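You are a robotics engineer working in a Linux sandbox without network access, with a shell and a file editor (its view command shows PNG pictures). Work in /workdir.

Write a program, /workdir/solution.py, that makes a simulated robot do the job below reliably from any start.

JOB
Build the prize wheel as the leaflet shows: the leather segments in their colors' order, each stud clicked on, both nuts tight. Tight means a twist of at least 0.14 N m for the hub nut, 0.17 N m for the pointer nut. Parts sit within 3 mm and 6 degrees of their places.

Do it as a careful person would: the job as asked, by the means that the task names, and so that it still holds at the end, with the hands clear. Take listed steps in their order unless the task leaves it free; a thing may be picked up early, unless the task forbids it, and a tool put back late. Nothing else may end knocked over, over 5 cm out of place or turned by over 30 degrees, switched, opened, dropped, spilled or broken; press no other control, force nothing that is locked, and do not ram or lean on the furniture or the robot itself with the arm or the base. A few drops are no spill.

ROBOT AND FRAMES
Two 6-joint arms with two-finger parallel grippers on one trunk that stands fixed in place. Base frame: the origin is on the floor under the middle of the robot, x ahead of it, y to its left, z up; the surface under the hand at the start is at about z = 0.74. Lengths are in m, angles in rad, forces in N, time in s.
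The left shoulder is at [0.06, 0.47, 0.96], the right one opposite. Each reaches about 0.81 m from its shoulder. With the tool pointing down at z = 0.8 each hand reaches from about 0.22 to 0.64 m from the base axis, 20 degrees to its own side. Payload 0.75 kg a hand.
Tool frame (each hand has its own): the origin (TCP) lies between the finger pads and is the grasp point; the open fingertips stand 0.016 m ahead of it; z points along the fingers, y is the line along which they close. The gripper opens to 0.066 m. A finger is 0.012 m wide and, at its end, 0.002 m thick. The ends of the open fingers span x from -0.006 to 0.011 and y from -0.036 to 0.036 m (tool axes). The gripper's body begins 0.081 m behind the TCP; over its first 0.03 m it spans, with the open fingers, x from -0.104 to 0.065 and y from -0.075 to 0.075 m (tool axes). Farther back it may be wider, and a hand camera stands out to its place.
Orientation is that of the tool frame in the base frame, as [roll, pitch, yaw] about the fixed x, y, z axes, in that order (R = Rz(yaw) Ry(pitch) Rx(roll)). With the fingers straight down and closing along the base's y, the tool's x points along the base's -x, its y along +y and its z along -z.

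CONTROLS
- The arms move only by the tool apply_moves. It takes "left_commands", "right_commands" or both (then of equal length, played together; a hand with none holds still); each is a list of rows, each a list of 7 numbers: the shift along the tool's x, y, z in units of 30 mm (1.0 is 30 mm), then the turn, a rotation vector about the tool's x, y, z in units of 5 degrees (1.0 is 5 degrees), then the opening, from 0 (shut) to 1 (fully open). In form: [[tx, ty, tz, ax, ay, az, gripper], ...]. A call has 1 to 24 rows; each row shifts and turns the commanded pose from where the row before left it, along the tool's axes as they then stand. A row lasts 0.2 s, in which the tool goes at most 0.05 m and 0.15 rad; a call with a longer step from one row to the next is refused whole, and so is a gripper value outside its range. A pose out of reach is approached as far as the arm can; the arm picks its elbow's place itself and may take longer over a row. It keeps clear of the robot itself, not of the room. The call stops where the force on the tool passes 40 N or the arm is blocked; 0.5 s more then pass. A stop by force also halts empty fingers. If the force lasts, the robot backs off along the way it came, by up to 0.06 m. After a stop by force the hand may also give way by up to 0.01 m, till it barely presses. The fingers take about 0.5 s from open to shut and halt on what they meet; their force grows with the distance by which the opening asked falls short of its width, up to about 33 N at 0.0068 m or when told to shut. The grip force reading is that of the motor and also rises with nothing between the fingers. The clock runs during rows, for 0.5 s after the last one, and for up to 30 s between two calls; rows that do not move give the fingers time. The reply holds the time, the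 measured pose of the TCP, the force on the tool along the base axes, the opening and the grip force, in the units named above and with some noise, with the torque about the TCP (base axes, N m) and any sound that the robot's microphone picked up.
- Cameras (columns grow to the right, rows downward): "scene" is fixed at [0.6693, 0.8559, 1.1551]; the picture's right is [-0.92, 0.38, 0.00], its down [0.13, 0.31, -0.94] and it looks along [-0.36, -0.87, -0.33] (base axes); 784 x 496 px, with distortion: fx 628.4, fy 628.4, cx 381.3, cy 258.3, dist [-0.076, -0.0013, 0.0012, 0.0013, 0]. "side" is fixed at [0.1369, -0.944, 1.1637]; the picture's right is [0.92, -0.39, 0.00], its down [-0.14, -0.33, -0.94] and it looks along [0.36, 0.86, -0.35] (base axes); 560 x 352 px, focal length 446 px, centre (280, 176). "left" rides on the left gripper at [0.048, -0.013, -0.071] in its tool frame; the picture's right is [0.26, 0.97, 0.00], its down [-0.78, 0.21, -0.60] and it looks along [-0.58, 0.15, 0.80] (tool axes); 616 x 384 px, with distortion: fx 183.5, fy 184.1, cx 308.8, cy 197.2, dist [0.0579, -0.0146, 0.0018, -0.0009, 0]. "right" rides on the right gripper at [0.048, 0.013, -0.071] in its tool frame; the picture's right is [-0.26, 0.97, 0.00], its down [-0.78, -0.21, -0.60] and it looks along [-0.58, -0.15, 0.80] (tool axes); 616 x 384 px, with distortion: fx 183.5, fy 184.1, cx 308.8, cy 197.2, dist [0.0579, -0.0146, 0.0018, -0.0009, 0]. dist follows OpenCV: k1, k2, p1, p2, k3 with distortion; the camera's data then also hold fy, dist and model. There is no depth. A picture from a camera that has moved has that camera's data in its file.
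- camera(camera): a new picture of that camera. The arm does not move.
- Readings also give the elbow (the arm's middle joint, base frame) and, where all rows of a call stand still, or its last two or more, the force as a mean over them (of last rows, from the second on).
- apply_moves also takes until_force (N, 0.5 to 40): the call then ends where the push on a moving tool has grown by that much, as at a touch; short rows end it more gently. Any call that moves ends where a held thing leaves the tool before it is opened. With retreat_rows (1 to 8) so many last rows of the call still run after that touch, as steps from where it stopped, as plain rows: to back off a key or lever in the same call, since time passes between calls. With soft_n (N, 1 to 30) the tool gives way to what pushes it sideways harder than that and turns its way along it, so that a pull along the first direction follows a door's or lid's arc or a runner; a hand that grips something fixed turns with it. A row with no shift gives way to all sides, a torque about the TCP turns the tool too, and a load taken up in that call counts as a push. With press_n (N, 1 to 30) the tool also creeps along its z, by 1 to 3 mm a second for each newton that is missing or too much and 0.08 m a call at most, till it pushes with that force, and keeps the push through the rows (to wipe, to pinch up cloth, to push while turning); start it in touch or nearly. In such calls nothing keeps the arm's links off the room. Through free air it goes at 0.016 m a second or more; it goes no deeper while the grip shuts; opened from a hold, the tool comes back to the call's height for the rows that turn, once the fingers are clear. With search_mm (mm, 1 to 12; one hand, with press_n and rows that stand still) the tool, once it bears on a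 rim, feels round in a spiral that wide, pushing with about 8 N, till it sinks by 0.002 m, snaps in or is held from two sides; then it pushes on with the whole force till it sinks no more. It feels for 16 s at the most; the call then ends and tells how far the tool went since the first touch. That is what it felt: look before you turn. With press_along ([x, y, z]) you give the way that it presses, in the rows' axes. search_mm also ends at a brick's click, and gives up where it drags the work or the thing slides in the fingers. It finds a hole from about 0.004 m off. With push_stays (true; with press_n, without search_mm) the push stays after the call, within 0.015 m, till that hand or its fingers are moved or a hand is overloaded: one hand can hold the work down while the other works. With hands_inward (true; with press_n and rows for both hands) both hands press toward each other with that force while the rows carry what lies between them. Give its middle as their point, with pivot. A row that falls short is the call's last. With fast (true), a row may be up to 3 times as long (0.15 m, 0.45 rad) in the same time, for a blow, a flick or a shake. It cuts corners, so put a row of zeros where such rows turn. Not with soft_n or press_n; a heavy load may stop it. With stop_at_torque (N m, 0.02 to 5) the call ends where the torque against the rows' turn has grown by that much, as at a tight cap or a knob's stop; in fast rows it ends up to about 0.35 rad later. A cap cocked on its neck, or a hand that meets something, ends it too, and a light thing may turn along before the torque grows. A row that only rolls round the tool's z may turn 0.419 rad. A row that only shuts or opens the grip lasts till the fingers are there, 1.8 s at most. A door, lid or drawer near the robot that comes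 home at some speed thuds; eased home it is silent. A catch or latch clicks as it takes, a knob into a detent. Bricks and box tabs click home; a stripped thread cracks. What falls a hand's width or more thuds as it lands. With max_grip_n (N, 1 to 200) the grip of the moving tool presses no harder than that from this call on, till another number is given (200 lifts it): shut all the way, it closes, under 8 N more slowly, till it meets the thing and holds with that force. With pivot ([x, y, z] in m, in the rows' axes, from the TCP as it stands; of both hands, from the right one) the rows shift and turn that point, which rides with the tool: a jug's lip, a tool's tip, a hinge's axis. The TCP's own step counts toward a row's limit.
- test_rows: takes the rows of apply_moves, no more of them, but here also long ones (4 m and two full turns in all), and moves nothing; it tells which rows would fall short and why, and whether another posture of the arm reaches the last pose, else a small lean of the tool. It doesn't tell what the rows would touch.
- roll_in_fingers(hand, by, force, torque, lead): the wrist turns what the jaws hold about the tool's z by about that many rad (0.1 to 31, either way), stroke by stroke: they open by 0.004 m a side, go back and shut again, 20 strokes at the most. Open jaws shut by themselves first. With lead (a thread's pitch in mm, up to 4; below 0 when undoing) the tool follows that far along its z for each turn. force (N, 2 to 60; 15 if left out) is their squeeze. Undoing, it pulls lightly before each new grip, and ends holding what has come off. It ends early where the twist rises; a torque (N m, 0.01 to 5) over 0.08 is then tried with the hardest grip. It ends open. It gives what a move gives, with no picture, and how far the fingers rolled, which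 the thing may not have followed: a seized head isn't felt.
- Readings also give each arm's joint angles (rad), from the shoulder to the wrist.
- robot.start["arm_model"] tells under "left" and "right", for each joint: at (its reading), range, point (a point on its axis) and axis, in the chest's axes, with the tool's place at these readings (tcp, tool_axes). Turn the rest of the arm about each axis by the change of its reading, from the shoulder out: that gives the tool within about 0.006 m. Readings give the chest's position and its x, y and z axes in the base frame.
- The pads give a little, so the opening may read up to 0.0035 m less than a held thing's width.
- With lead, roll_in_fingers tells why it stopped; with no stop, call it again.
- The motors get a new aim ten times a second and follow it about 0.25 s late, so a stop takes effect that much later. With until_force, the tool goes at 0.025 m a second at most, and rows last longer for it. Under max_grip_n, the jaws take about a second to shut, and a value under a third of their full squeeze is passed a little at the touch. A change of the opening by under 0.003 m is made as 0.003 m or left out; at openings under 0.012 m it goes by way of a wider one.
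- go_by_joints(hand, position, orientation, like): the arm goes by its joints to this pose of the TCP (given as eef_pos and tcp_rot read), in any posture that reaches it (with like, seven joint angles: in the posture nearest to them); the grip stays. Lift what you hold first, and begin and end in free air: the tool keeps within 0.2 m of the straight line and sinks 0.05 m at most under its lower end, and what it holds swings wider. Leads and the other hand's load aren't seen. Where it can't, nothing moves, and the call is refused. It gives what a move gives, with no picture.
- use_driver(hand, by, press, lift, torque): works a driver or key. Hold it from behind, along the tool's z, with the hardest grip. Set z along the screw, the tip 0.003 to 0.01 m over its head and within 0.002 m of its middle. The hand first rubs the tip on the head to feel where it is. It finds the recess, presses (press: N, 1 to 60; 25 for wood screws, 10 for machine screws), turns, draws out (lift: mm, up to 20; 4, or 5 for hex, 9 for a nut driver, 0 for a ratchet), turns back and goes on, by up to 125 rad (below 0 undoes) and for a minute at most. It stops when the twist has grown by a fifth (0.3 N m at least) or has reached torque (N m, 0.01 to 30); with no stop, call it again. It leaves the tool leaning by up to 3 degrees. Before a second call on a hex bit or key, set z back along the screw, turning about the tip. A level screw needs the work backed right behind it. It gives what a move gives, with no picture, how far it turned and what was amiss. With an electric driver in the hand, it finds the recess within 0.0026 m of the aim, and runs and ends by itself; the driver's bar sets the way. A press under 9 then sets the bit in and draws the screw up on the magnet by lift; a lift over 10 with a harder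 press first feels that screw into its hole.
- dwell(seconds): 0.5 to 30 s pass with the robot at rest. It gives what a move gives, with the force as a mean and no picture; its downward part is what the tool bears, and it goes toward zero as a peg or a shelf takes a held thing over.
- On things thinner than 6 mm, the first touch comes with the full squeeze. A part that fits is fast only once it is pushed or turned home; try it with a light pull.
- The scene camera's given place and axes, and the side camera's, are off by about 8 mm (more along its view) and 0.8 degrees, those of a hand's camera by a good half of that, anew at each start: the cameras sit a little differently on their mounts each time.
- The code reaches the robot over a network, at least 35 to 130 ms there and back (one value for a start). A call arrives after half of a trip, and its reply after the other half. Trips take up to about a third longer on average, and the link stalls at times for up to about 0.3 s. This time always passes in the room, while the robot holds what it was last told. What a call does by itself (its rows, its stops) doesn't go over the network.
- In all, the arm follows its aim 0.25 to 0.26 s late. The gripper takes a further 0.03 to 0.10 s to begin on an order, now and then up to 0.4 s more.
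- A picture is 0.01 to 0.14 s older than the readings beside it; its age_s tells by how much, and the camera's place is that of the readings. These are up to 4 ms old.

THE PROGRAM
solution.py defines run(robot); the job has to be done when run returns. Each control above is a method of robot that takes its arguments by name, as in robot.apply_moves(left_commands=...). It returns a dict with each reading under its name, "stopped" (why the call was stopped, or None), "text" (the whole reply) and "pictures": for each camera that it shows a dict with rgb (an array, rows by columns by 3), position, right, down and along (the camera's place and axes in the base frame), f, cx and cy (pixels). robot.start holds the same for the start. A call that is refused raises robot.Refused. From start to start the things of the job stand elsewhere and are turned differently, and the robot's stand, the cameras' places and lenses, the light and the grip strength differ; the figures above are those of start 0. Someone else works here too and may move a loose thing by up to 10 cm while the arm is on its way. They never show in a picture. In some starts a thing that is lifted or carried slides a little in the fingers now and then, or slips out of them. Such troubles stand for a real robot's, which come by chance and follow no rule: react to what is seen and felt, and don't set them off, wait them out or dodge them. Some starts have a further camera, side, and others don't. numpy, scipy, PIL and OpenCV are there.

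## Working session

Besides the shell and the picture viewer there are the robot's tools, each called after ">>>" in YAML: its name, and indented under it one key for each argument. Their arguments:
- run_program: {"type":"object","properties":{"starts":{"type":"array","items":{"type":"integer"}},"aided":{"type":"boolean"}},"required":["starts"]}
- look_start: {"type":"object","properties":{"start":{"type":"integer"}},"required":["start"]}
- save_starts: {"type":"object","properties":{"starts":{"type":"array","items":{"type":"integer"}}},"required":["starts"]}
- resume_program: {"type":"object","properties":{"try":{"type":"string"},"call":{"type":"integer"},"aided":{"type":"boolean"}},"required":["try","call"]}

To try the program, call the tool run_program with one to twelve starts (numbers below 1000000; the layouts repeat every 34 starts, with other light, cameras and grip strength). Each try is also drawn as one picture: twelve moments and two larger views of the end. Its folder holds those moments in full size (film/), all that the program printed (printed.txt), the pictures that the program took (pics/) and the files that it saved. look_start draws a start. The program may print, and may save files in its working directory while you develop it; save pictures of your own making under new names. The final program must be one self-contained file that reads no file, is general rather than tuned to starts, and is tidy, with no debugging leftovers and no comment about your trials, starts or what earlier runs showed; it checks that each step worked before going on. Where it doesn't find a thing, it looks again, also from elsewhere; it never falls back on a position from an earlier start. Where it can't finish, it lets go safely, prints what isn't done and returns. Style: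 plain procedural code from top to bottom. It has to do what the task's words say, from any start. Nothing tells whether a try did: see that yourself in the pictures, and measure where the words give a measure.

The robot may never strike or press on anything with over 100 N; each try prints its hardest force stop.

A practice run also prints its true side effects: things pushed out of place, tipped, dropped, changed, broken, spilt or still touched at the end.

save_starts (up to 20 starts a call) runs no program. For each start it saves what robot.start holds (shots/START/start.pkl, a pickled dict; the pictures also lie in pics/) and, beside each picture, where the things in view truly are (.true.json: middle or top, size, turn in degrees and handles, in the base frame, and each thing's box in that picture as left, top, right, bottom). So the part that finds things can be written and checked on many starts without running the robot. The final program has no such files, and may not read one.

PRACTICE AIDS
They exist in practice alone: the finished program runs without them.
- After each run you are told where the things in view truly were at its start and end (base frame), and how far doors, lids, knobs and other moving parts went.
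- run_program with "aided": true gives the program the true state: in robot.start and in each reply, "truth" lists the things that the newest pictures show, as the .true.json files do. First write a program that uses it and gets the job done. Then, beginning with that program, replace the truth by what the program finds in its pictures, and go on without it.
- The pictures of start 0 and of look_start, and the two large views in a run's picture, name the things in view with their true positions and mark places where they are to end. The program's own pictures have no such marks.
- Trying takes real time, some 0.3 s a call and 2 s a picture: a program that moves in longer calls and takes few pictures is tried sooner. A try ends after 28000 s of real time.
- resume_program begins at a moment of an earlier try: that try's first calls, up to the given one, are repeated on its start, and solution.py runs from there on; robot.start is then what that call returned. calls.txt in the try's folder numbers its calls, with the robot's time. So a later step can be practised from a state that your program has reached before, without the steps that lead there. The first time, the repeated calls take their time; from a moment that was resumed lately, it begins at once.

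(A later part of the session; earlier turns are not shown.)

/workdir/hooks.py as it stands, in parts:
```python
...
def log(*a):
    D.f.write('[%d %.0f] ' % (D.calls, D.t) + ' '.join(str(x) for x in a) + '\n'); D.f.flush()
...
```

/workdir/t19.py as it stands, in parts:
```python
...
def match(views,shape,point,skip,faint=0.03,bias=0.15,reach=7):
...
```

```bash
cd /workdir; cat > thr.py <<'E'
import re,sys,glob
import numpy as np
run=sys.argv[1];kinds=sys.argv[2].split(',')
for f in sorted(glob.glob(f'runs/{run}_start*/log.txt')):
    s=f.split('start')[1].split('/')[0];cur=None
    for l in open(f):
        m=re.match(r'\[(\d+) \d+\] (.*)',l)
        if not m: continue
        t=m.group(2)
        if t.startswith('PLAN'): plan=re.sub(r"np.float64|[()',]",'',t.split('(',1)[-1])
        if t.startswith('STATE') and '_held' in t: cur=t[6:t.index('_held')];out=[];c0=m.group(1)
        if cur:
            w=t.split()[0]
            if w in('ready','touch','bear','stir','lower'):
                v=[float(x) for x in re.findall(r'-?\d+\.?\d*',t)];out.append('%s(%.1f %.1f %.1f)'%(w[0],*v[:3]))
            if w=='pull': out.append('P'+t.split()[1][:4])
            if w in('LEFT','TROUBLE'):
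                if any(k in cur for k in kinds): print(s,c0,cur,plan,' '.join(out if len(out)<15 else out[:9]+['..%d..'%len(out)]+out[-4:]),'TROUBLE' if w[0]=='T' else '')
                cur=None
E
python3 thr.py 028 blue,cream,red,green,black,yellow
```

```text
204 98 blue right 0 0 1.24 r(-0.5 1.1 27.5) t(-0.5 1.6 20.2) b(-1.1 0.1 16.6) l(-0.9 0.3 0.3) 
204 122 cream right 0 0 1.34 r(-0.7 0.2 25.9) t(-0.8 2.8 21.6) b(-0.5 2.7 20.8) s(-1.5 1.6 21.3) r(0.2 0.1 25.8) t(0.3 -0.6 20.0) b(-0.6 -0.4 16.9) l(-0.2 -0.2 -0.2) 
204 157 red right 0 0 1.52 r(-0.7 0.1 25.5) t(1.3 0.1 19.8) b(0.9 -1.1 16.4) l(1.3 0.5 -0.1) 
204 182 green right -10 0 2.51 r(0.5 1.9 28.2) t(1.6 -1.6 20.7) b(-3.3 -3.2 13.2) l(-1.4 -1.3 0.5) 
204 224 black right 0 0 1.15 r(-0.1 -0.1 25.1) t(-0.3 0.7 22.9) b(-0.7 -1.6 17.3) l(0.1 -0.4 0.9) 
204 247 yellow right -35 0 4.8 r(-0.3 0.3 25.9) t(-1.4 1.8 20.7) b(-3.4 2.1 18.3) l(1.3 5.7 17.9) s(-2.1 3.4 18.4) l(-0.3 5.2 17.7) s(-3.9 3.2 18.2) l(-1.6 4.9 17.7) s(-5.3 3.3 18.0) 
205 95 blue right 0 0 1.23 r(0.2 -0.4 25.9) t(0.4 0.6 21.5) b(-1.5 0.1 16.8) l(-0.6 0.6 -0.9) 
205 117 cream right 0 0 1.53 r(0.0 0.3 25.9) t(-1.0 -0.3 21.8) b(-0.3 0.7 21.7) s(-1.0 0.6 21.9) r(0.2 -0.0 27.5) t(0.6 0.4 20.4) b(-0.9 -0.1 16.4) l(-0.6 0.7 -0.0) 
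205 146 red right 0 0 1.5 r(0.6 -1.4 26.7) t(1.9 0.2 21.4) b(0.4 -0.2 17.4) l(0.3 0.1 -0.9) 
205 172 green right 5 0 1.78 r(-0.5 0.0 26.2) t(0.3 -0.4 19.4) b(-0.3 -1.4 15.5) l(0.4 -0.5 -0.7) 
205 206 black right 25 0 3.17 r(-0.6 -0.4 25.8) t(-1.2 -0.1 17.2) b(-5.4 -0.6 10.5) l(0.3 -0.1 -0.8) 
205 230 yellow right -10 0 2.68 r(0.3 0.1 25.6) t(-1.5 -0.8 17.7) b(-0.8 -2.4 14.9) l(0.3 -0.9 -0.3) 
206 97 blue right -5 0 2.29 r(0.6 0.0 26.3) t(0.6 -0.8 19.0) b(0.9 -2.2 14.6) l(1.4 -0.9 -0.6) 
206 139 cream right 0 0 1.94 r(0.2 1.5 27.1) t(-0.8 0.3 20.7) b(0.1 -0.2 17.8) l(0.6 -0.3 0.5) 
206 194 red right 5 0 2.19 r(0.1 0.3 25.9) t(-0.2 0.4 19.0) b(-1.7 0.5 15.2) l(-1.7 1.0 -0.7) 
206 217 green right 10 0 2.48 r(-1.0 -0.5 26.5) t(-1.4 2.1 22.3) b(-1.5 0.1 21.5) s(0.3 -0.5 21.4) r(-0.4 0.4 26.4) t(-0.2 1.2 22.1) b(-0.2 0.7 21.0) s(0.9 -4.3 14.7) l(0.6 -2.1 -0.4) 
206 271 black right 0 0 2.05 r(-0.4 -0.3 26.7) t(0.8 1.5 22.8) b(0.6 1.8 21.3) s(-0.9 1.4 21.4) r(-0.1 0.3 24.9) t(-0.4 0.3 20.7) b(-0.4 0.6 20.2) s(-1.3 0.4 20.3) r(0.3 -0.4 24.6) t(0.9 0.9 20.5) b(0.8 0.5 14.3) l(0.8 0.6 -0.6) 
207 91 blue right -10 0 2.34 r(0.4 -0.6 26.3) t(0.1 1.1 21.5) b(1.8 -3.2 15.3) l(1.8 -0.7 1.1) 
207 134 cream right 5 0 2.17 r(-0.3 0.7 26.0) t(-1.0 -0.1 17.8) b(-1.1 -0.2 16.4) l(-0.9 -0.1 0.4) 
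207 179 red right -20 0 3.05 r(-0.5 -0.3 26.1) t(-0.6 1.8 23.1) b(-5.6 1.4 15.0) l(-3.8 2.6 4.1) s(-2.1 2.0 3.8) l(-3.2 2.3 2.4) s(-3.9 2.3 1.9) l(-4.7 2.1 1.3) 
207 213 green right 10 0 2.45 r(-0.9 1.5 27.1) t(0.6 -0.3 21.1) b(-0.3 -3.6 14.9) l(0.7 -1.1 0.1) 
207 258 black right 0 0 1.97 r(-0.4 -0.1 25.4) t(1.7 2.0 23.1) b(1.0 2.0 21.4) s(-1.2 0.0 17.3) l(-0.2 1.5 0.7) 
207 363 yellow right 15 0 5.06 r(-0.0 -0.6 25.6) t(0.3 1.9 22.8) b(-0.1 0.7 21.2) s(0.4 -0.4 21.2) r(0.5 0.5 25.6) t(0.2 -1.3 20.5) b(-0.3 -3.9 13.2) l(0.5 -1.8 -0.1) 
208 102 blue right 0 0 1.23 r(-0.3 0.5 27.0) t(0.9 -0.0 22.1) b(0.4 -0.4 21.6) s(-0.4 -0.6 21.8) r(1.7 -1.2 26.6) t(-0.6 -0.0 22.1) b(-2.7 0.8 15.8) l(-1.6 1.2 0.3) 
208 138 cream right 0 0 1.57 r(-0.2 -0.1 26.0) t(0.3 1.0 21.3) b(-1.6 1.5 17.4) l(-1.1 1.8 -0.1) 
208 177 red right 0 0 1.72 r(-0.6 -0.7 25.3) t(0.5 -1.4 22.8) b(-1.0 -2.3 19.8) s(-0.6 -1.8 18.0) l(0.7 -0.4 0.8) 
208 203 green right -10 0 2.43 r(-0.8 -0.3 26.7) t(1.1 0.2 24.0) b(-3.1 -2.3 16.7) l(-0.5 -1.7 0.7) 
208 248 black right 0 0 1.37 r(-0.6 -0.3 25.6) t(0.4 -0.6 22.3) b(-0.5 -0.7 17.7) l(-0.0 0.5 0.6) 
208 282 yellow right 0 0 1.55 r(-0.3 -0.5 26.4) t(0.2 0.8 22.1) b(-1.0 -1.2 15.9) l(0.5 -1.0 0.9) 
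210 99 blue right 0 0 1.21 r(-0.7 1.5 26.7) t(-0.6 1.1 21.3) b(-1.7 -0.2 16.0) l(-1.4 0.1 -0.2) 
210 124 cream right 0 0 2.09 r(0.9 1.8 27.3) t(-0.1 1.1 21.2) b(-0.5 0.8 18.1) l(-0.1 1.1 -0.7) 
210 152 red right 0 0 1.48 r(1.7 1.3 27.6) t(0.2 -0.2 19.9) b(-0.3 -2.1 13.6) l(0.5 -0.8 -0.2) 
210 179 green right -15 0 2.67 r(0.4 -0.4 25.5) t(0.7 -1.0 18.4) b(-2.8 -2.8 12.0) l(0.2 -0.5 0.5) 
210 220 black right 0 0 1.11 r(0.2 0.4 26.4) t(0.4 2.3 22.5) b(0.1 1.6 21.5) s(-0.0 -1.6 16.7) l(0.3 -1.9 -0.1) 
210 254 yellow right 0 0 1.17 r(0.2 0.8 26.3) t(0.2 -0.6 21.9) b(-0.9 -1.7 16.8) l(0.3 -1.0 0.4) 
211 100 blue right 0 0 1.21 r(-0.4 -0.2 26.7) t(0.2 0.5 19.5) b(-0.7 -0.7 16.3) l(-0.8 -0.2 0.1) 
211 123 cream right 0 0 1.41 r(0.2 -0.0 25.9) t(0.0 -0.1 20.8) b(-0.9 0.2 17.3) l(-0.2 0.8 0.1) 
211 148 red right 0 0 1.56 r(0.6 -0.0 25.3) t(-1.6 -0.3 19.6) b(-0.7 -0.1 18.8) s(-0.3 -1.1 19.0) r(0.7 -0.2 26.3) t(-0.2 0.3 20.3) b(-0.5 0.0 18.3) l(1.6 6.3 17.4) s(0.7 2.4 17.8) l(1.7 5.5 17.3) s(0.5 2.9 17.6) l(1.9 6.5 16.8) s(0.8 2.3 16.8) 
211 187 green right 0 0 1.78 r(0.6 1.6 28.6) t(1.7 0.2 21.3) b(1.2 -1.6 15.7) l(1.1 -1.3 -0.2) 
211 228 black right 0 0 1.13 r(-0.6 -1.1 25.2) t(0.8 1.1 22.4) b(0.6 0.5 21.2) s(1.0 0.6 21.3) r(-0.4 -0.3 25.8) t(1.1 0.4 22.3) b(1.3 0.4 20.7) s(1.5 -0.6 21.0) r(2.8 2.9 31.0) ..20.. r(0.8 -1.6 26.4) t(0.3 -1.7 21.1) b(0.3 -2.6 16.6) l(0.3 -0.9 -0.3) 
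211 300 yellow right 5 0 1.61 r(1.0 -0.4 26.0) t(2.2 -0.2 22.9) b(2.0 0.5 21.6) s(0.3 -0.6 21.5) r(-0.1 -0.2 25.9) t(-0.1 0.8 22.2) b(-1.2 -0.7 16.3) l(-0.5 0.2 -0.1) 
212 134 blue right 0 0 1.32 r(-0.4 -0.1 25.8) t(1.2 1.8 23.0) b(-1.1 0.0 17.5) l(-0.5 0.4 0.4) 
212 159 cream right 0 0 1.66 r(0.2 0.3 25.4) t(1.5 0.3 20.4) b(-0.3 0.2 16.1) l(-0.1 0.5 0.5) 
212 186 red right 0 0 1.72 r(-0.2 -0.5 26.6) t(1.9 1.0 23.1) b(0.9 1.3 21.7) s(-0.7 -1.4 16.7) l(0.1 0.2 0.3) 
212 229 green right 0 0 1.6 r(0.5 -0.3 26.2) t(0.2 -0.9 19.7) b(-1.2 -2.0 14.8) l(-0.5 -1.7 0.1) 
212 260 black right 0 0 1.2 r(0.4 -0.2 27.3) t(2.3 3.6 23.1) b(1.1 2.4 21.2) s(-0.2 1.1 21.1) r(0.2 0.1 26.5) t(1.2 -0.0 20.0) b(-0.7 -1.0 14.9) l(-0.0 0.3 -0.2) 
212 299 yellow right 0 0 1.38 r(0.6 1.6 29.5) t(-0.9 -1.4 17.2) b(-1.7 -2.7 12.0) l(0.5 -1.4 0.6) 
213 138 blue right 0 0 1.2 r(-0.2 0.2 25.6) t(-0.0 0.8 21.9) b(-1.6 -0.4 18.0) l(-1.0 -0.5 0.3) 
213 161 cream right 0 0 1.74 r(0.6 -0.2 25.7) t(-0.1 0.2 21.0) b(-0.0 0.5 19.5) s(-0.9 0.5 18.7) r(0.0 -0.5 27.2) t(-0.0 0.6 20.7) b(-0.9 0.3 19.2) s(-1.1 0.1 18.2) l(-1.0 0.3 0.4) 
213 191 red right 0 0 1.58 r(0.5 -0.3 25.8) t(-0.1 0.0 19.7) b(-0.2 -0.7 18.5) l(0.5 -1.0 1.7) s(0.6 0.8 1.0) 
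213 218 green right 0 0 1.5 r(1.5 0.6 27.0) t(-0.1 -0.5 20.7) b(-1.0 -1.8 18.6) l(-0.9 -2.0 18.4) s(0.1 -1.4 31.9) l(-0.6 -2.6 18.4) s(0.0 -2.8 30.6) l(-0.9 -6.1 29.2) s(-0.3 -5.3 53.6) 
213 251 black right 0 0 1.19 r(0.7 0.1 25.7) t(-0.7 0.5 21.3) b(-0.2 -1.1 17.8) l(-0.7 -0.5 0.2) 
213 275 yellow right 0 0 1.5 r(0.2 -0.3 26.2) t(0.3 0.2 22.1) b(0.3 0.6 20.9) s(0.5 -0.7 21.2) r(0.1 -0.1 24.8) t(-0.3 -1.5 21.4) b(0.0 -1.0 21.1) s(0.0 -1.2 21.2) r(2.0 0.7 26.3) t(1.0 0.9 22.4) b(0.0 -1.9 16.8) l(0.0 -1.2 -0.3) 
214 94 blue right 0 0 1.33 r(0.2 -0.0 25.5) t(-1.1 0.3 18.6) b(-3.4 0.4 15.8) l(-0.5 1.6 -0.7) 
214 121 cream right 0 0 1.2 r(-0.5 0.0 26.6) t(0.4 -1.2 22.5) b(0.0 -1.1 19.2) s(-0.2 -0.6 16.4) l(0.5 -0.3 0.6) 
214 153 red right 0 0 1.66 r(-2.0 -1.5 24.4) t(0.1 0.5 21.9) b(-0.5 -1.2 15.9) l(0.7 0.2 0.1) 
214 197 green right 0 0 1.43 r(2.3 0.3 27.9) t(0.9 0.2 21.4) b(0.8 0.4 21.2) s(-1.0 0.3 19.8) r(-0.3 -0.1 27.0) t(0.5 -0.5 20.9) b(0.2 -0.3 17.1) l(1.0 0.2 -0.3) 
214 233 black right 0 0 1.45 r(0.9 1.5 27.8) t(3.2 1.2 22.9) b(0.4 1.5 15.5) l(1.2 1.2 -1.9) 
214 267 yellow right 0 0 1.43 r(-0.0 -0.5 25.7) t(-0.2 1.4 23.4) b(-0.7 -1.4 17.0) l(-0.3 -2.0 0.8) 
```

```bash
cd /workdir; sed -n '/STATE green_held/,/STATE black call/p' runs/028_start213/log.txt | cut -c1-200; sed -n '/STATE red_held/,/STATE red call/p' runs/028_start211/log.txt | cut -c1-200; sed -n '215,236p' runs/028_start213/calls.txt | cut -c1-200
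```

```text
[218 332] STATE green_held call 218
[221 340] look gree+82 plin+73 disc+68 blue+73 crea+71 red+78
[223 342] look gree+82 plin+80 disc-43 blue+79 crea+77 red+72
[227 347] ready [ 1.5  0.6 27.   0.  -0.4  0.2]
[228 348] touch [-0.1 -0.5 20.7 -0.  -0.1 -0.1]
[229 349] bear [-1.  -1.8 18.6 -0.1  0.3 -0. ] [-0.2  1.6  2.7]
[230 350]    REPLY apply_moves {} ["right hand out of reach, approached as far as the arm can: row 1 (row 1: the arm would meet the robot's body; short by 0.007 m and 0.0 rad)"]
[230 350] lower [-0.9 -2.  18.4 -0.1  0.3 -0. ] [-0.4  1.6  3.1]
[231 353] stir [ 0.1 -1.4 31.9 -0.2  0.1  0.3] [-1.8 -8.3  1. ]
[232 355] lower [-0.6 -2.6 18.4 -0.4  0.4  0.4] [-0.9  1.4  3.1]
[233 358] stir [ 0.  -2.8 30.6 -0.4  0.2  0.3] [-2.8 -7.8  0.9]
[234 359]    REPLY apply_moves {} ["right hand out of reach, approached as far as the arm can: row 3 (row 3: the arm would meet the robot's body; short by 0.007 m and 0.0 rad)"]
[234 359] lower [-0.9 -6.1 29.2 -0.8  0.1  0.4] [1.5 0.4 3.9]
[235 362] stir [-0.3 -5.3 53.6 -1.1  0.3  0.4] [-3.1 -8.9  0.3]
[239 366] look plin+85 disc+64 blue+62 crea+65 red+77 gree+65
[239 366] LEFT green [-0.6  0.3 -1.1  0.1 -0.3 -0. ] T:[-5. -0. 18.] y171 t38 z[0.782, 0.857]
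[239 366] STATE green call 239
[239 366] PLAN black ('right', 0, 0, np.float64(1.19))
[241 370] look blac+95 mat+99
[243 372] look blac+91
[248 376] grasp black [-0.7 -0.6  0.3  0.  -0.  -0.2]
[251 379] look blac+87
[251 379] held 0.0547 [ 0.1  0.5  0.5 -0.7  0.3 -0.3]
[251 379] STATE black_held call 251
[253 384] look blac+82 plin+73 disc+59 blue?62 crea+74 red+69 gree+58
[255 385] look blac+80 plin+78 disc+67 blue?62 crea+74 red+67 gree-52
[256 387] ready [ 0.7  0.1 25.7 -0.1 -0.2 -0.4]
[257 388] touch [-0.7  0.5 21.3  0.2  0.2  0.1]
[258 389] bear [-0.2 -1.1 17.8 -0.1  0.1  0.3] [-0.4  1.   3.3]
[259 390] lower [-0.7 -0.5  0.2 -0.   0.3 -0. ] [-0.2  1.   6.9]
[263 394] look plin+81 disc+70 blue?62 crea+71 red+75 gree+56 blac+77
[263 394] LEFT black [-0.5 -0.3 -4.9 -0.   0.2  0. ] T:[-9.  3.  5.] y103 t0 z[0.796, 0.81]
[263 394] STATE black call 263
[148 231] STATE red_held call 148
[151 241] look red+62 plin+78 disc+66 blue+83 crea+86
[153 242] look red+63 plin+78 disc+64 blue+81 crea+88
[156 245] ready [ 0.6 -0.  25.3 -0.  -0.4  0.4]
[157 246] touch [-1.6 -0.3 19.6 -0.1  0.3 -0.1]
[158 247] bear [-0.7 -0.1 18.8  0.1  0.  -0.2] [2.1 3.7 6.5]
[159 250] stir [-0.3 -1.1 19.  -0.2 -0.  -0. ] [-3.9 -7.9  2.7]
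[162 252] look red+66 plin+79 disc+61 blue+76 crea+86
[166 255] ready [ 0.7 -0.2 26.3 -0.3 -0.1  0.1]
[167 256] touch [-0.2  0.3 20.3  0.  -0.   0. ]
[168 257] bear [-0.5  0.  18.3  0.2 -0.   0. ] [2.5 4.8 7.2]
[169 258] lower [ 1.6  6.3 17.4  1.9 -0.7 -0.2] [-0.6  2.3 22.6]
[170 261] stir [ 0.7  2.4 17.8  0.5 -0.5  0.1] [ -7.1 -10.    7.1]
[171 263] lower [ 1.7  5.5 17.3  1.5 -0.9  0.1] [-4.3 -5.6 22.8]
[172 266] stir [ 0.5  2.9 17.6  0.7 -0.4  0.1] [-4.4 -7.7  8.9]
[173 267] lower [ 1.9  6.5 16.8  1.5 -1.1 -0.2] [-1.8 -1.2 24.5]
[174 270] stir [ 0.8  2.3 16.8  0.7 -1.   0.4] [-4.7 -7.4 12. ]
[178 274] look plin+82 disc+50 blue+83 crea+76 red-55
[178 274] LEFT red [0. 0. 0. 0. 0. 0.] T:[-4. -6. 21.] y-179 t15 z[0.804, 0.845]
[178 274] STATE red call 178
215 329.3 s apply_moves
216 330.9 s apply_moves
217 331.9 s apply_moves
218 332.0 s camera
219 337.7 s apply_moves
220 339.9 s apply_moves
221 340.0 s camera
222 341.5 s apply_moves
223 341.6 s camera
224 344.6 s apply_moves
225 345.4 s apply_moves
226 346.2 s apply_moves
227 347.0 s apply_moves
228 348.1 s apply_moves
229 348.9 s apply_moves
230 349.8 s apply_moves
231 353.1 s apply_moves
232 354.6 s apply_moves
233 357.9 s apply_moves
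234 359.1 s apply_moves
235 362.4 s apply_moves
236 363.3 s apply_moves
```

```bash
cd /workdir; grep -h "REPLY" runs/028_start*/log.txt | sed -E 's/^\[[0-9]+ [0-9]+\] +//; s/[0-9.]+/N/g' | cut -c1-230 | sort | uniq -c | sort -rn | head -30; grep -c "out of reach, app" runs/028_start*/log.txt; grep "out of reach, app" runs/028_start*/log.txt | cut -c1-230 | head -50
```

```text
   1412 REPLY apply_moves {} ['stops so far: N, the hardest at N N']
    116 REPLY apply_moves {'max_grip_n': N} ['stops so far: N, the hardest at N N']
     47 REPLY apply_moves {'stop_at_torque': N} ['stops so far: N, the hardest at N N']
     38 REPLY apply_moves {} ['heard: snap']
     15 REPLY apply_moves {} ["left hand out of reach, approached as far as the arm can: row N (row N: the arm would meet the robot's body; short by N m and N rad)"]
      8 REPLY apply_moves {'stop_at_torque': N} ['stopped in row N (right hand): the torque grew by the amount asked; the commanded pose is now the measured one']
      5 REPLY apply_moves {} ['heard: snap', 'stops so far: N, the hardest at N N']
      2 REPLY apply_moves {} ["right hand out of reach, approached as far as the arm can: row N (row N: the arm would meet the robot's body; short by N m and N rad)"]
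      2 REPLY apply_moves {'stop_at_torque': N} ['stops so far: N, the hardest at N N', 'stopped in row N (right hand): the torque grew by the amount asked; the commanded pose is now the measured one']
      1 REPLY apply_moves {} ['stops so far: N, the hardest at N N', 'stopped in row N (right hand): the force on the tool passed its limit at N N (the readings are from after the stop); the commanded pose is now the measured one']
      1 REPLY apply_moves {} ['stops so far: N, the hardest at N N', 'stopped in row N (left hand): the force on the tool passed its limit at N N (the readings are from after the stop); the commanded pose is now the measured one']
      1 REPLY apply_moves {} ['stopped in row N (right hand): the held thing left the tool; the commanded pose is now the measured one']
      1 REPLY apply_moves {} ['stopped in row N (left hand): the held thing left the tool; the commanded pose is now the measured one']
      1 REPLY apply_moves {} ['heard: thud']
      1 REPLY apply_moves {'stop_at_torque': N} ['stops so far: N, the hardest at N N', 'stopped in row N (right hand): the held thing left the tool; the commanded pose is now the measured one']
      1 REPLY apply_moves {'stop_at_torque': N} ['stopped in row N (right hand): the held thing left the tool; the commanded pose is now the measured one']
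      1 REPLY apply_moves {'max_grip_n': N} ["left hand out of reach, approached as far as the arm can: row N (row N: the arm can't take that pose from this posture; short by N m and N rad)", 'stops so far: N, the hardest at N N']
runs/028_start204/log.txt:1
runs/028_start205/log.txt:15
runs/028_start206/log.txt:0
runs/028_start207/log.txt:0
runs/028_start208/log.txt:0
runs/028_start209/log.txt:0
runs/028_start210/log.txt:0
runs/028_start211/log.txt:0
runs/028_start212/log.txt:0
runs/028_start213/log.txt:2
runs/028_start214/log.txt:0
runs/028_start215/log.txt:0
runs/028_start204/log.txt:[604 1007]    REPLY apply_moves {'max_grip_n': 200} ["left hand out of reach, approached as far as the arm can: row 1 (row 1: the arm can't take that pose from this posture; short by 0.0 m and 0.07 rad)",
runs/028_start205/log.txt:[601 931]    REPLY apply_moves {} ["left hand out of reach, approached as far as the arm can: row 1 (row 1: the arm would meet the robot's body; short by 0.011 m and 0.0 rad)"]
runs/028_start205/log.txt:[610 946]    REPLY apply_moves {} ["left hand out of reach, approached as far as the arm can: row 1 (row 1: the arm would meet the robot's body; short by 0.007 m and 0.017 rad)"]
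runs/028_start205/log.txt:[611 947]    REPLY apply_moves {} ["left hand out of reach, approached as far as the arm can: row 1 (row 1: the arm would meet the robot's body; short by 0.007 m and 0.017 rad)"]
runs/028_start205/log.txt:[612 948]    REPLY apply_moves {} ["left hand out of reach, approached as far as the arm can: row 1 (row 1: the arm would meet the robot's body; short by 0.011 m and 0.0 rad)"]
runs/028_start205/log.txt:[613 949]    REPLY apply_moves {} ["left hand out of reach, approached as far as the arm can: row 1 (row 1: the arm would meet the robot's body; short by 0.012 m and 0.07 rad)"]
runs/028_start205/log.txt:[614 949]    REPLY apply_moves {} ["left hand out of reach, approached as far as the arm can: row 1 (row 1: the arm would meet the robot's body; short by 0.013 m and 0.035 rad)"]
runs/028_start205/log.txt:[621 967]    REPLY apply_moves {} ["left hand out of reach, approached as far as the arm can: row 1 (row 1: the arm would meet the robot's body; short by 0.01 m and 0.0 rad)"]
runs/028_start205/log.txt:[624 973]    REPLY apply_moves {} ["left hand out of reach, approached as far as the arm can: row 1 (row 1: the arm would meet the robot's body; short by 0.013 m and 0.0 rad)"]
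runs/028_start205/log.txt:[628 981]    REPLY apply_moves {} ["left hand out of reach, approached as far as the arm can: row 3 (row 3: the arm would meet the robot's body; short by 0.007 m and 0.0 rad)"]
runs/028_start205/log.txt:[630 982]    REPLY apply_moves {} ["left hand out of reach, approached as far as the arm can: row 1 (row 1: the arm would meet the robot's body; short by 0.008 m and 0.017 rad)"]
runs/028_start205/log.txt:[631 983]    REPLY apply_moves {} ["left hand out of reach, approached as far as the arm can: row 1 (row 1: the arm would meet the robot's body; short by 0.005 m and 0.0 rad)"]
runs/028_start205/log.txt:[632 984]    REPLY apply_moves {} ["left hand out of reach, approached as far as the arm can: row 1 (row 1: the arm would meet the robot's body; short by 0.01 m and 0.0 rad)"]
runs/028_start205/log.txt:[633 985]    REPLY apply_moves {} ["left hand out of reach, approached as far as the arm can: row 1 (row 1: the arm would meet the robot's body; short by 0.009 m and 0.052 rad)"]
runs/028_start205/log.txt:[634 986]    REPLY apply_moves {} ["left hand out of reach, approached as far as the arm can: row 1 (row 1: the arm would meet the robot's body; short by 0.016 m and 0.035 rad)"]
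runs/028_start205/log.txt:[641 1002]    REPLY apply_moves {} ["left hand out of reach, approached as far as the arm can: row 1 (row 1: the arm would meet the robot's body; short by 0.005 m and 0.0 rad)"]
runs/028_start213/log.txt:[230 350]    REPLY apply_moves {} ["right hand out of reach, approached as far as the arm can: row 1 (row 1: the arm would meet the robot's body; short by 0.007 m and 0.0 rad)"]
runs/028_start213/log.txt:[234 359]    REPLY apply_moves {} ["right hand out of reach, approached as far as the arm can: row 3 (row 3: the arm would meet the robot's body; short by 0.007 m and 0.0 rad)"]
```

```bash
cd /workdir; sed -n '/STATE stud 5 call/,/STATE stud 6 call/p' runs/028_start205/log.txt | grep -v "track\|look mat" | cut -c1-170; python3 -c "
import pickle;s=pickle.load(open('shots/0/start.pkl','rb'));print([k for k in s])"
```

```text
[595 911] STATE stud 5 call 595
[601 931]    REPLY apply_moves {} ["left hand out of reach, approached as far as the arm can: row 1 (row 1: the arm would meet the robot's body; short by 0.011 m and 0.0 
[605 938] match stud 6 0.82 lean 90 [-1.  -1.  -0.5]
[605 938] located stud 6 [0.255 0.273 0.748] lean 90 T:[-5. -0. -1.] y90 t90 z[0.739, 0.756]
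[605 938] RIGHT stud 6 left 5.5829415141396925 25.027509175982154
[607 944] look stud6+90 mat+76
[609 945] look stud6+87
[610 946]    REPLY apply_moves {} ["left hand out of reach, approached as far as the arm can: row 1 (row 1: the arm would meet the robot's body; short by 0.007 m and 0.01
[611 947]    REPLY apply_moves {} ["left hand out of reach, approached as far as the arm can: row 1 (row 1: the arm would meet the robot's body; short by 0.007 m and 0.01
[612 948]    REPLY apply_moves {} ["left hand out of reach, approached as far as the arm can: row 1 (row 1: the arm would meet the robot's body; short by 0.011 m and 0.0 
[613 949]    REPLY apply_moves {} ["left hand out of reach, approached as far as the arm can: row 1 (row 1: the arm would meet the robot's body; short by 0.012 m and 0.07
[614 949]    REPLY apply_moves {} ["left hand out of reach, approached as far as the arm can: row 1 (row 1: the arm would meet the robot's body; short by 0.013 m and 0.03
[614 949] grasp stud 6 [ -9.8   0.5 -24.4  -0.2   0.2   0.2]
[615 950] opening 0.0
[615 950] TROUBLE the fingers missed the stud 6
[621 967]    REPLY apply_moves {} ["left hand out of reach, approached as far as the arm can: row 1 (row 1: the arm would meet the robot's body; short by 0.01 m and 0.0 r
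[624 973]    REPLY apply_moves {} ["left hand out of reach, approached as far as the arm can: row 1 (row 1: the arm would meet the robot's body; short by 0.013 m and 0.0 
[625 973] match stud 6 0.85 lean 90 [ 0.  -1.  -0.5]
[625 973] located stud 6 [0.255 0.273 0.748] lean 90 T:[-5. -0. -1.] y90 t90 z[0.739, 0.756]
[625 973] RIGHT stud 6 left 5.643755775086887 25.01655279038493
[627 980] look stud6+86 mat+76
[628 981]    REPLY apply_moves {} ["left hand out of reach, approached as far as the arm can: row 3 (row 3: the arm would meet the robot's body; short by 0.007 m and 0.0 
[629 981] look stud6+90
[630 982]    REPLY apply_moves {} ["left hand out of reach, approached as far as the arm can: row 1 (row 1: the arm would meet the robot's body; short by 0.008 m and 0.01
[631 983]    REPLY apply_moves {} ["left hand out of reach, approached as far as the arm can: row 1 (row 1: the arm would meet the robot's body; short by 0.005 m and 0.0 
[632 984]    REPLY apply_moves {} ["left hand out of reach, approached as far as the arm can: row 1 (row 1: the arm would meet the robot's body; short by 0.01 m and 0.0 r
[633 985]    REPLY apply_moves {} ["left hand out of reach, approached as far as the arm can: row 1 (row 1: the arm would meet the robot's body; short by 0.009 m and 0.05
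[634 986]    REPLY apply_moves {} ["left hand out of reach, approached as far as the arm can: row 1 (row 1: the arm would meet the robot's body; short by 0.016 m and 0.03
[634 986] grasp stud 6 [ -9.6   0.5 -28.1   0.    0.    0.1]
[635 987] opening 0.0
[635 987] TROUBLE the fingers missed the stud 6
[641 1002]    REPLY apply_moves {} ["left hand out of reach, approached as far as the arm can: row 1 (row 1: the arm would meet the robot's body; short by 0.005 m and 0.0
[645 1009] match stud 6 0.79 lean 90 [ 3.   0.  -0.5]
[645 1009] located stud 6 [0.259 0.273 0.748] lean 90 T:[-9. -0. -1.] y90 t90 z[0.739, 0.756]
[645 1009] RIGHT stud 6 left 3.8737254492760456 15.005911836745288
[647 1017] look stud6+66 mat+65
[649 1018] look stud6+56
[653 1021] grasp stud 6 [ 1.   0.6  0.1 -0.3  0.3  0.1]
[656 1023] look stud6+84
[656 1023] held 0.0139 [ 1.9  0.7  3.9 -1.1  2.   0.1]
[659 1032] look stud6+70 mat+97
[661 1034] put down [-0.8  0.4 -1.2 -0.1  0.2  0.3]
[665 1037] look stud6+75
[671 1052] match stud 6 1.63 lean 180 [4. 1. 0.]
[671 1052] located stud 6 [0.349 0.17  0.76 ] lean 180 T:[-7. -2. -1.] y-11 t180 z[0.752, 0.767]
[671 1052] RIGHT stud 6 left 13.989522002380196 94.99880741074094
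[674 1077] look stud6+64 mat+100
[676 1078] look stud6+77
[679 1081] grasp stud 6 [ 0.2  0.8 -0.2 -0.1 -0.1  0.1]
[682 1083] look stud6+70
[682 1083] held 0.014 [ 0.7  0.3  0.   0.8 -0.1  0.9]
[685 1091] look stud6+85 mat+100
[687 1093] put down [-1.4  0.9 -0.4 -0.4 -0.2  0.1]
[697 1115] match stud 6 0.93 lean 90 [ 2.  -2.  -0.5]
[697 1115] located stud 6 [0.412 0.23  0.759] lean 90 T:[-6. -3.  1.] y89 t90 z[0.751, 0.768]
[697 1115] RIGHT stud 6 left 4.1507499612806535 15.015343751044172
[701 1131] look stud6+74 mat+100
[703 1132] look stud6+71
[704 1134] grasp stud 6 [ 0.5  0.4  0.6 -0.   0.   0.1]
[707 1136] look stud6+65
[707 1136] held 0.0139 [-0.5 -3.   0.2  1.3  0.1 -0.6]
[709 1141] look stud6+63 mat+96
[711 1143] put down [ 0.3  0.8 -0.2 -0.3  0.2  0.2]
[715 1146] look stud6+99
[723 1163] match stud 6 1.03 lean 0 [0. 0. 0.]
[723 1163] located stud 6 [0.419 0.224 0.76 ] lean 0 T:[-6. -2. -1.] y41 t0 z[0.752, 0.767]
[723 1163] PLAN stud 6 ('left', 5, -135, np.float64(3.99))
[723 1163] wheel -135.0
[726 1196] look disc+54
[729 1202] stroke [ 0.7 -1.5  0.   0.1  0.1 -0.2] [ 0.8 -1.4  0.7  0.1  0.3 -0.1]
[732 1204] look plin+83 disc+62 blue+67 crea+75 red+87 gree+69 blac+80 yell+72
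[732 1204] dial error -1.2643445339654118 disc [0.4, -0.061, 0.805] y179 t0 z0.788
[732 1204] wheel -66.99612404329937
[734 1209] look disc+65
[737 1214] stroke [-0.4  2.8  0.4 -0.4  0.2 -0.4] [-0.6 -2.2  0.3 -0.2 -0.1 -0.2]
[740 1216] look plin+97 disc+55 blue+74 crea+82 red+56 gree?69 blac?80 yell?72
[740 1216] dial error -1.3398019899640257 disc [0.4, -0.06, 0.805] y112 t0 z0.788
[740 1216] wheel -0.07955690636098335
[740 1216] PLAN stud 6 ('left', 5, 0, np.float64(2.28))
[743 1232] look stud6+100 mat+100
[745 1234] look stud6+99
[747 1236] grasp stud 6 [ 0.5  0.1  0.1  0.4  0.3 -0.3]
[750 1238] look stud6+96
[750 1238] held 0.0139 [ 0.7 -0.4 -0.4  0.3 -0.9 -1. ]
[750 1238] STATE stud 6_held call 750
[752 1241] look stud6+99 plin+88 disc+68 blue+80 crea+60 red+78 gree+75 blac+86 yell?72
[754 1243] look stud6+92 plin+86 disc+66 blue+82 crea+61 red+75 gree+79 blac?86 yell?72
[755 1244] ready [ 0.1  0.4 12.1  0.1  0.2  0.1]
[756 1245] touch [ 0.5  0.4  6.3 -0.  -0.1  0.1]
[757 1246] bear [ 0.3  1.4  2.4  0.4 -0.2  0. ] [ 2.2 -1.9  4.5]
[758 1247] lower [ 0.3  1.4 -0.2  0.4 -0.2  0. ] [-2.   2.9  5.9]
[762 1250] look plin+97 disc+58 blue+76 crea+62 red+91 gree+70 blac?86 yell+65 stud6+94
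[762 1250] LEFT stud 6 [-0.3  0.2  0.4  0.  -0.   0. ] T:[-9. -1. -0.] y5 t0 z[0.811, 0.826]
[762 1250] STATE stud 6 call 762
['stopped', 'text', 'time', 'left_eef_pos', 'left_tcp_rot', 'left_ft_force', 'left_wrist_torque', 'left_grip_width', 'left_grasp_force', 'left_joint angles', 'left_elbow', 'right_eef_pos', 'right_tcp_rot', 'right_ft_force', 'right_wrist_torque', 'right_grip_width', 'right_grasp_force', 'right_joint angles', 'right_elbow', 'chest position', 'chest axes', 'pictures', 'arm_model']
```

View /workdir/runs/028_start213/film.png

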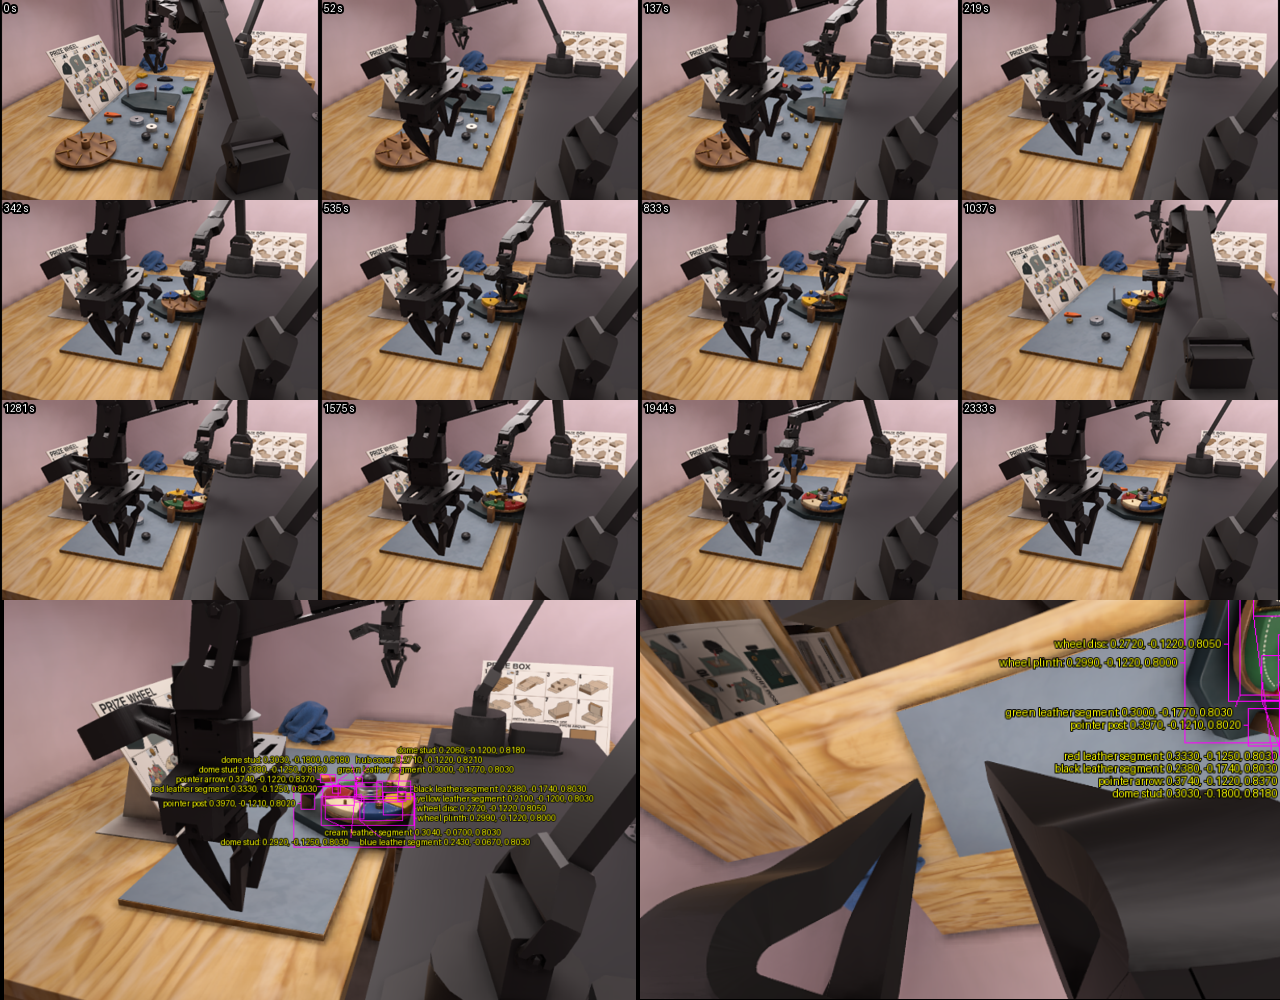

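```bash
cd /workdir; grep -hE "DRAG|dragged \[|\] plinth " runs/028_start2*/log.txt | cut -c1-220; sed -n 1,45p runs/028_start215/log.txt | grep -v "track" | cut -c1-200
```

```text
[606 1008] DRAG right 0 [-0.04 -0.13  0.  ]
[618 1036] dragged [-0.033 -0.144 -0.001] [10.6 17.1  6.2]
[624 1043] plinth [ 0.41  -0.205  0.753] 0.8061317826008997 plinth [0.445, -0.203, 0.8] y-89 t0 z0.752; disc [0.418, -0.204, 0.805] y20 t0 z0.788
[762 1250] DRAG right -5 [-0.04 -0.09  0.  ]
[771 1272] dragged [-0.034 -0.101 -0.   ] [10.5 15.9 -1.9]
[777 1278] plinth [ 0.376 -0.159  0.753] 4.705212370746562 plinth [0.393, -0.158, 0.8] y-86 t0 z0.752; disc [0.365, -0.16, 0.805] y115 t0 z0.788
[643 1111] DRAG right 20 [-0.04 -0.24  0.  ]
[655 1137] dragged [-0.037 -0.251 -0.   ] [ 8.3 14.7 -1.2]
[661 1143] plinth [ 0.41  -0.208  0.753] 1.790661777871723 plinth [0.441, -0.209, 0.8] y-88 t0 z0.752; disc [0.413, -0.211, 0.805] y160 t0 z0.788
[756 1207] DRAG right 5 [-0.04 -0.15  0.  ]
[764 1226] dragged [-0.034 -0.166  0.   ] [ 9.6 15.4  0.9]
[770 1232] plinth [ 0.418 -0.226  0.753] 1.509316954755263 plinth [0.443, -0.225, 0.8] y-89 t0 z0.752; disc [0.416, -0.226, 0.805] y21 t0 z0.788
[684 1089] DRAG right -5 [-0.04 -0.09  0.  ]
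[694 1114] dragged [-0.037 -0.103 -0.   ] [ 8.2 13.7  0.1]
[700 1120] plinth [ 0.37  -0.164  0.753] 1.779528908078804 plinth [0.392, -0.161, 0.8] y-88 t0 z0.752; disc [0.365, -0.163, 0.805] y-122 t0 z0.788
[626 1100] DRAG right 0 [-0.04 -0.15  0.  ]
[634 1113] dragged [-0.033 -0.171 -0.   ] [ 6.4 12.7 -0.6]
[640 1119] plinth [ 0.418 -0.23   0.752] -1.9166801167819305 plinth [0.446, -0.229, 0.8] y-92 t0 z0.752; disc [0.419, -0.229, 0.805] y-67 t0 z0.788
[34 59] DRAG right 0 [-0.05  0.    0.  ]
[43 101] dragged [-0.072  0.012 -0.   ] [13.7  6.1 -1.9]
[49 107] plinth [ 0.333 -0.153  0.752] 0.5878822446658539 plinth [0.355, -0.148, 0.8] y-89 t0 z0.752; disc [0.511, 0.237, 0.769] y162 t0 z0.752
[49 107] DRAG right 0 [-0.03  0.01  0.  ]
[57 116] dragged [-0.056  0.025 -0.001] [ 7.6 -2.3  4.1]
[63 122] plinth [ 0.276 -0.128  0.752] 0.5004251430214155 plinth [0.297, -0.123, 0.8] y-89 t0 z0.752; disc [0.511, 0.237, 0.769] y161 t0 z0.752
[607 1007] DRAG right 5 [-0.04 -0.16  0.  ]
[617 1022] dragged [-0.032 -0.174  0.   ] [ 9.4 15.1  0.4]
[623 1027] plinth [ 0.422 -0.232  0.753] 2.1038369789504485 plinth [0.445, -0.232, 0.8] y-88 t0 z0.752; disc [0.417, -0.233, 0.805] y61 t0 z0.788
[34 61] DRAG right 15 [-0.04  0.03  0.  ]
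[44 104] dragged [-0.083  0.068 -0.001] [16.6  8.3 -2.1]
[50 111] plinth [0.438 0.005 0.752] -175.77492661346454 plinth [0.414, 0.0, 0.8] y95 t0 z0.752; disc [0.534, 0.336, 0.769] y-176 t0 z0.752
[34 61] spots pointer nut [0.68 0.46 0.45 0.39 0.37 0.3  0.28 0.27]
[34 61] spots stud [0.71 0.68 0.64 0.49 0.47 0.35 0.32 0.28]
[34 61] missing [] [array([ 5.034, -0.051, -0.107], dtype=float32), array([ 5.174, -0.078, -0.119], dtype=float32)]
[34 61] STATE survey call 34
[34 61] DRAG right 15 [-0.04  0.03  0.  ]
[36 95] look plin+89 mat+82
[38 97] look plin+88
[42 101] grasp plinth [-0.5 -0.2  0.6  0.3 -0.1 -0.1]
[44 104] dragged [-0.083  0.068 -0.001] [16.6  8.3 -2.1]
[50 111] look plin+85 disc?0 mat+95
[50 111] plinth [0.438 0.005 0.752] -175.77492661346454 plinth [0.414, 0.0, 0.8] y95 t0 z0.752; disc [0.534, 0.336, 0.769] y-176 t0 z0.752
[50 111] PLAN bush ('left', 10, 0, np.float64(1.82))
[53 120] look bush+83 mat+96
[55 122] look bush+89
[60 127] grasp bush [-11.   -0.1 -14.9   0.3  -0.8  -0.1]
[61 128] opening 0.0
[61 128] TROUBLE the fingers missed the bush
[64 134] look mat+97
[67 141] look mat+98
[67 141] not found bush 0
[70 150] look mat+99
[72 155] look mat+95
[74 160] look mat+100
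[77 169] look mat+97
[80 176] look mat+97
[80 176] not found bush 1
[115 252] look mat+96
[118 259] look mat+97
[118 259] not found bush 2
[153 328] look mat+95
[156 335] look mat+97
[156 335] not found bush 3
[156 335] TROUBLE the bush is not to be found
[159 343] look mat+96
[162 350] look mat+97
[162 350] not found bush 0
[165 359] look mat+99
[167 364] look mat+95
[169 369] look mat+100
[172 378] look mat+95
[175 385] look mat+98
[175 385] not found bush 1
[210 459] look mat+95
[213 466] look mat+97
[213 466] not found bush 2
```

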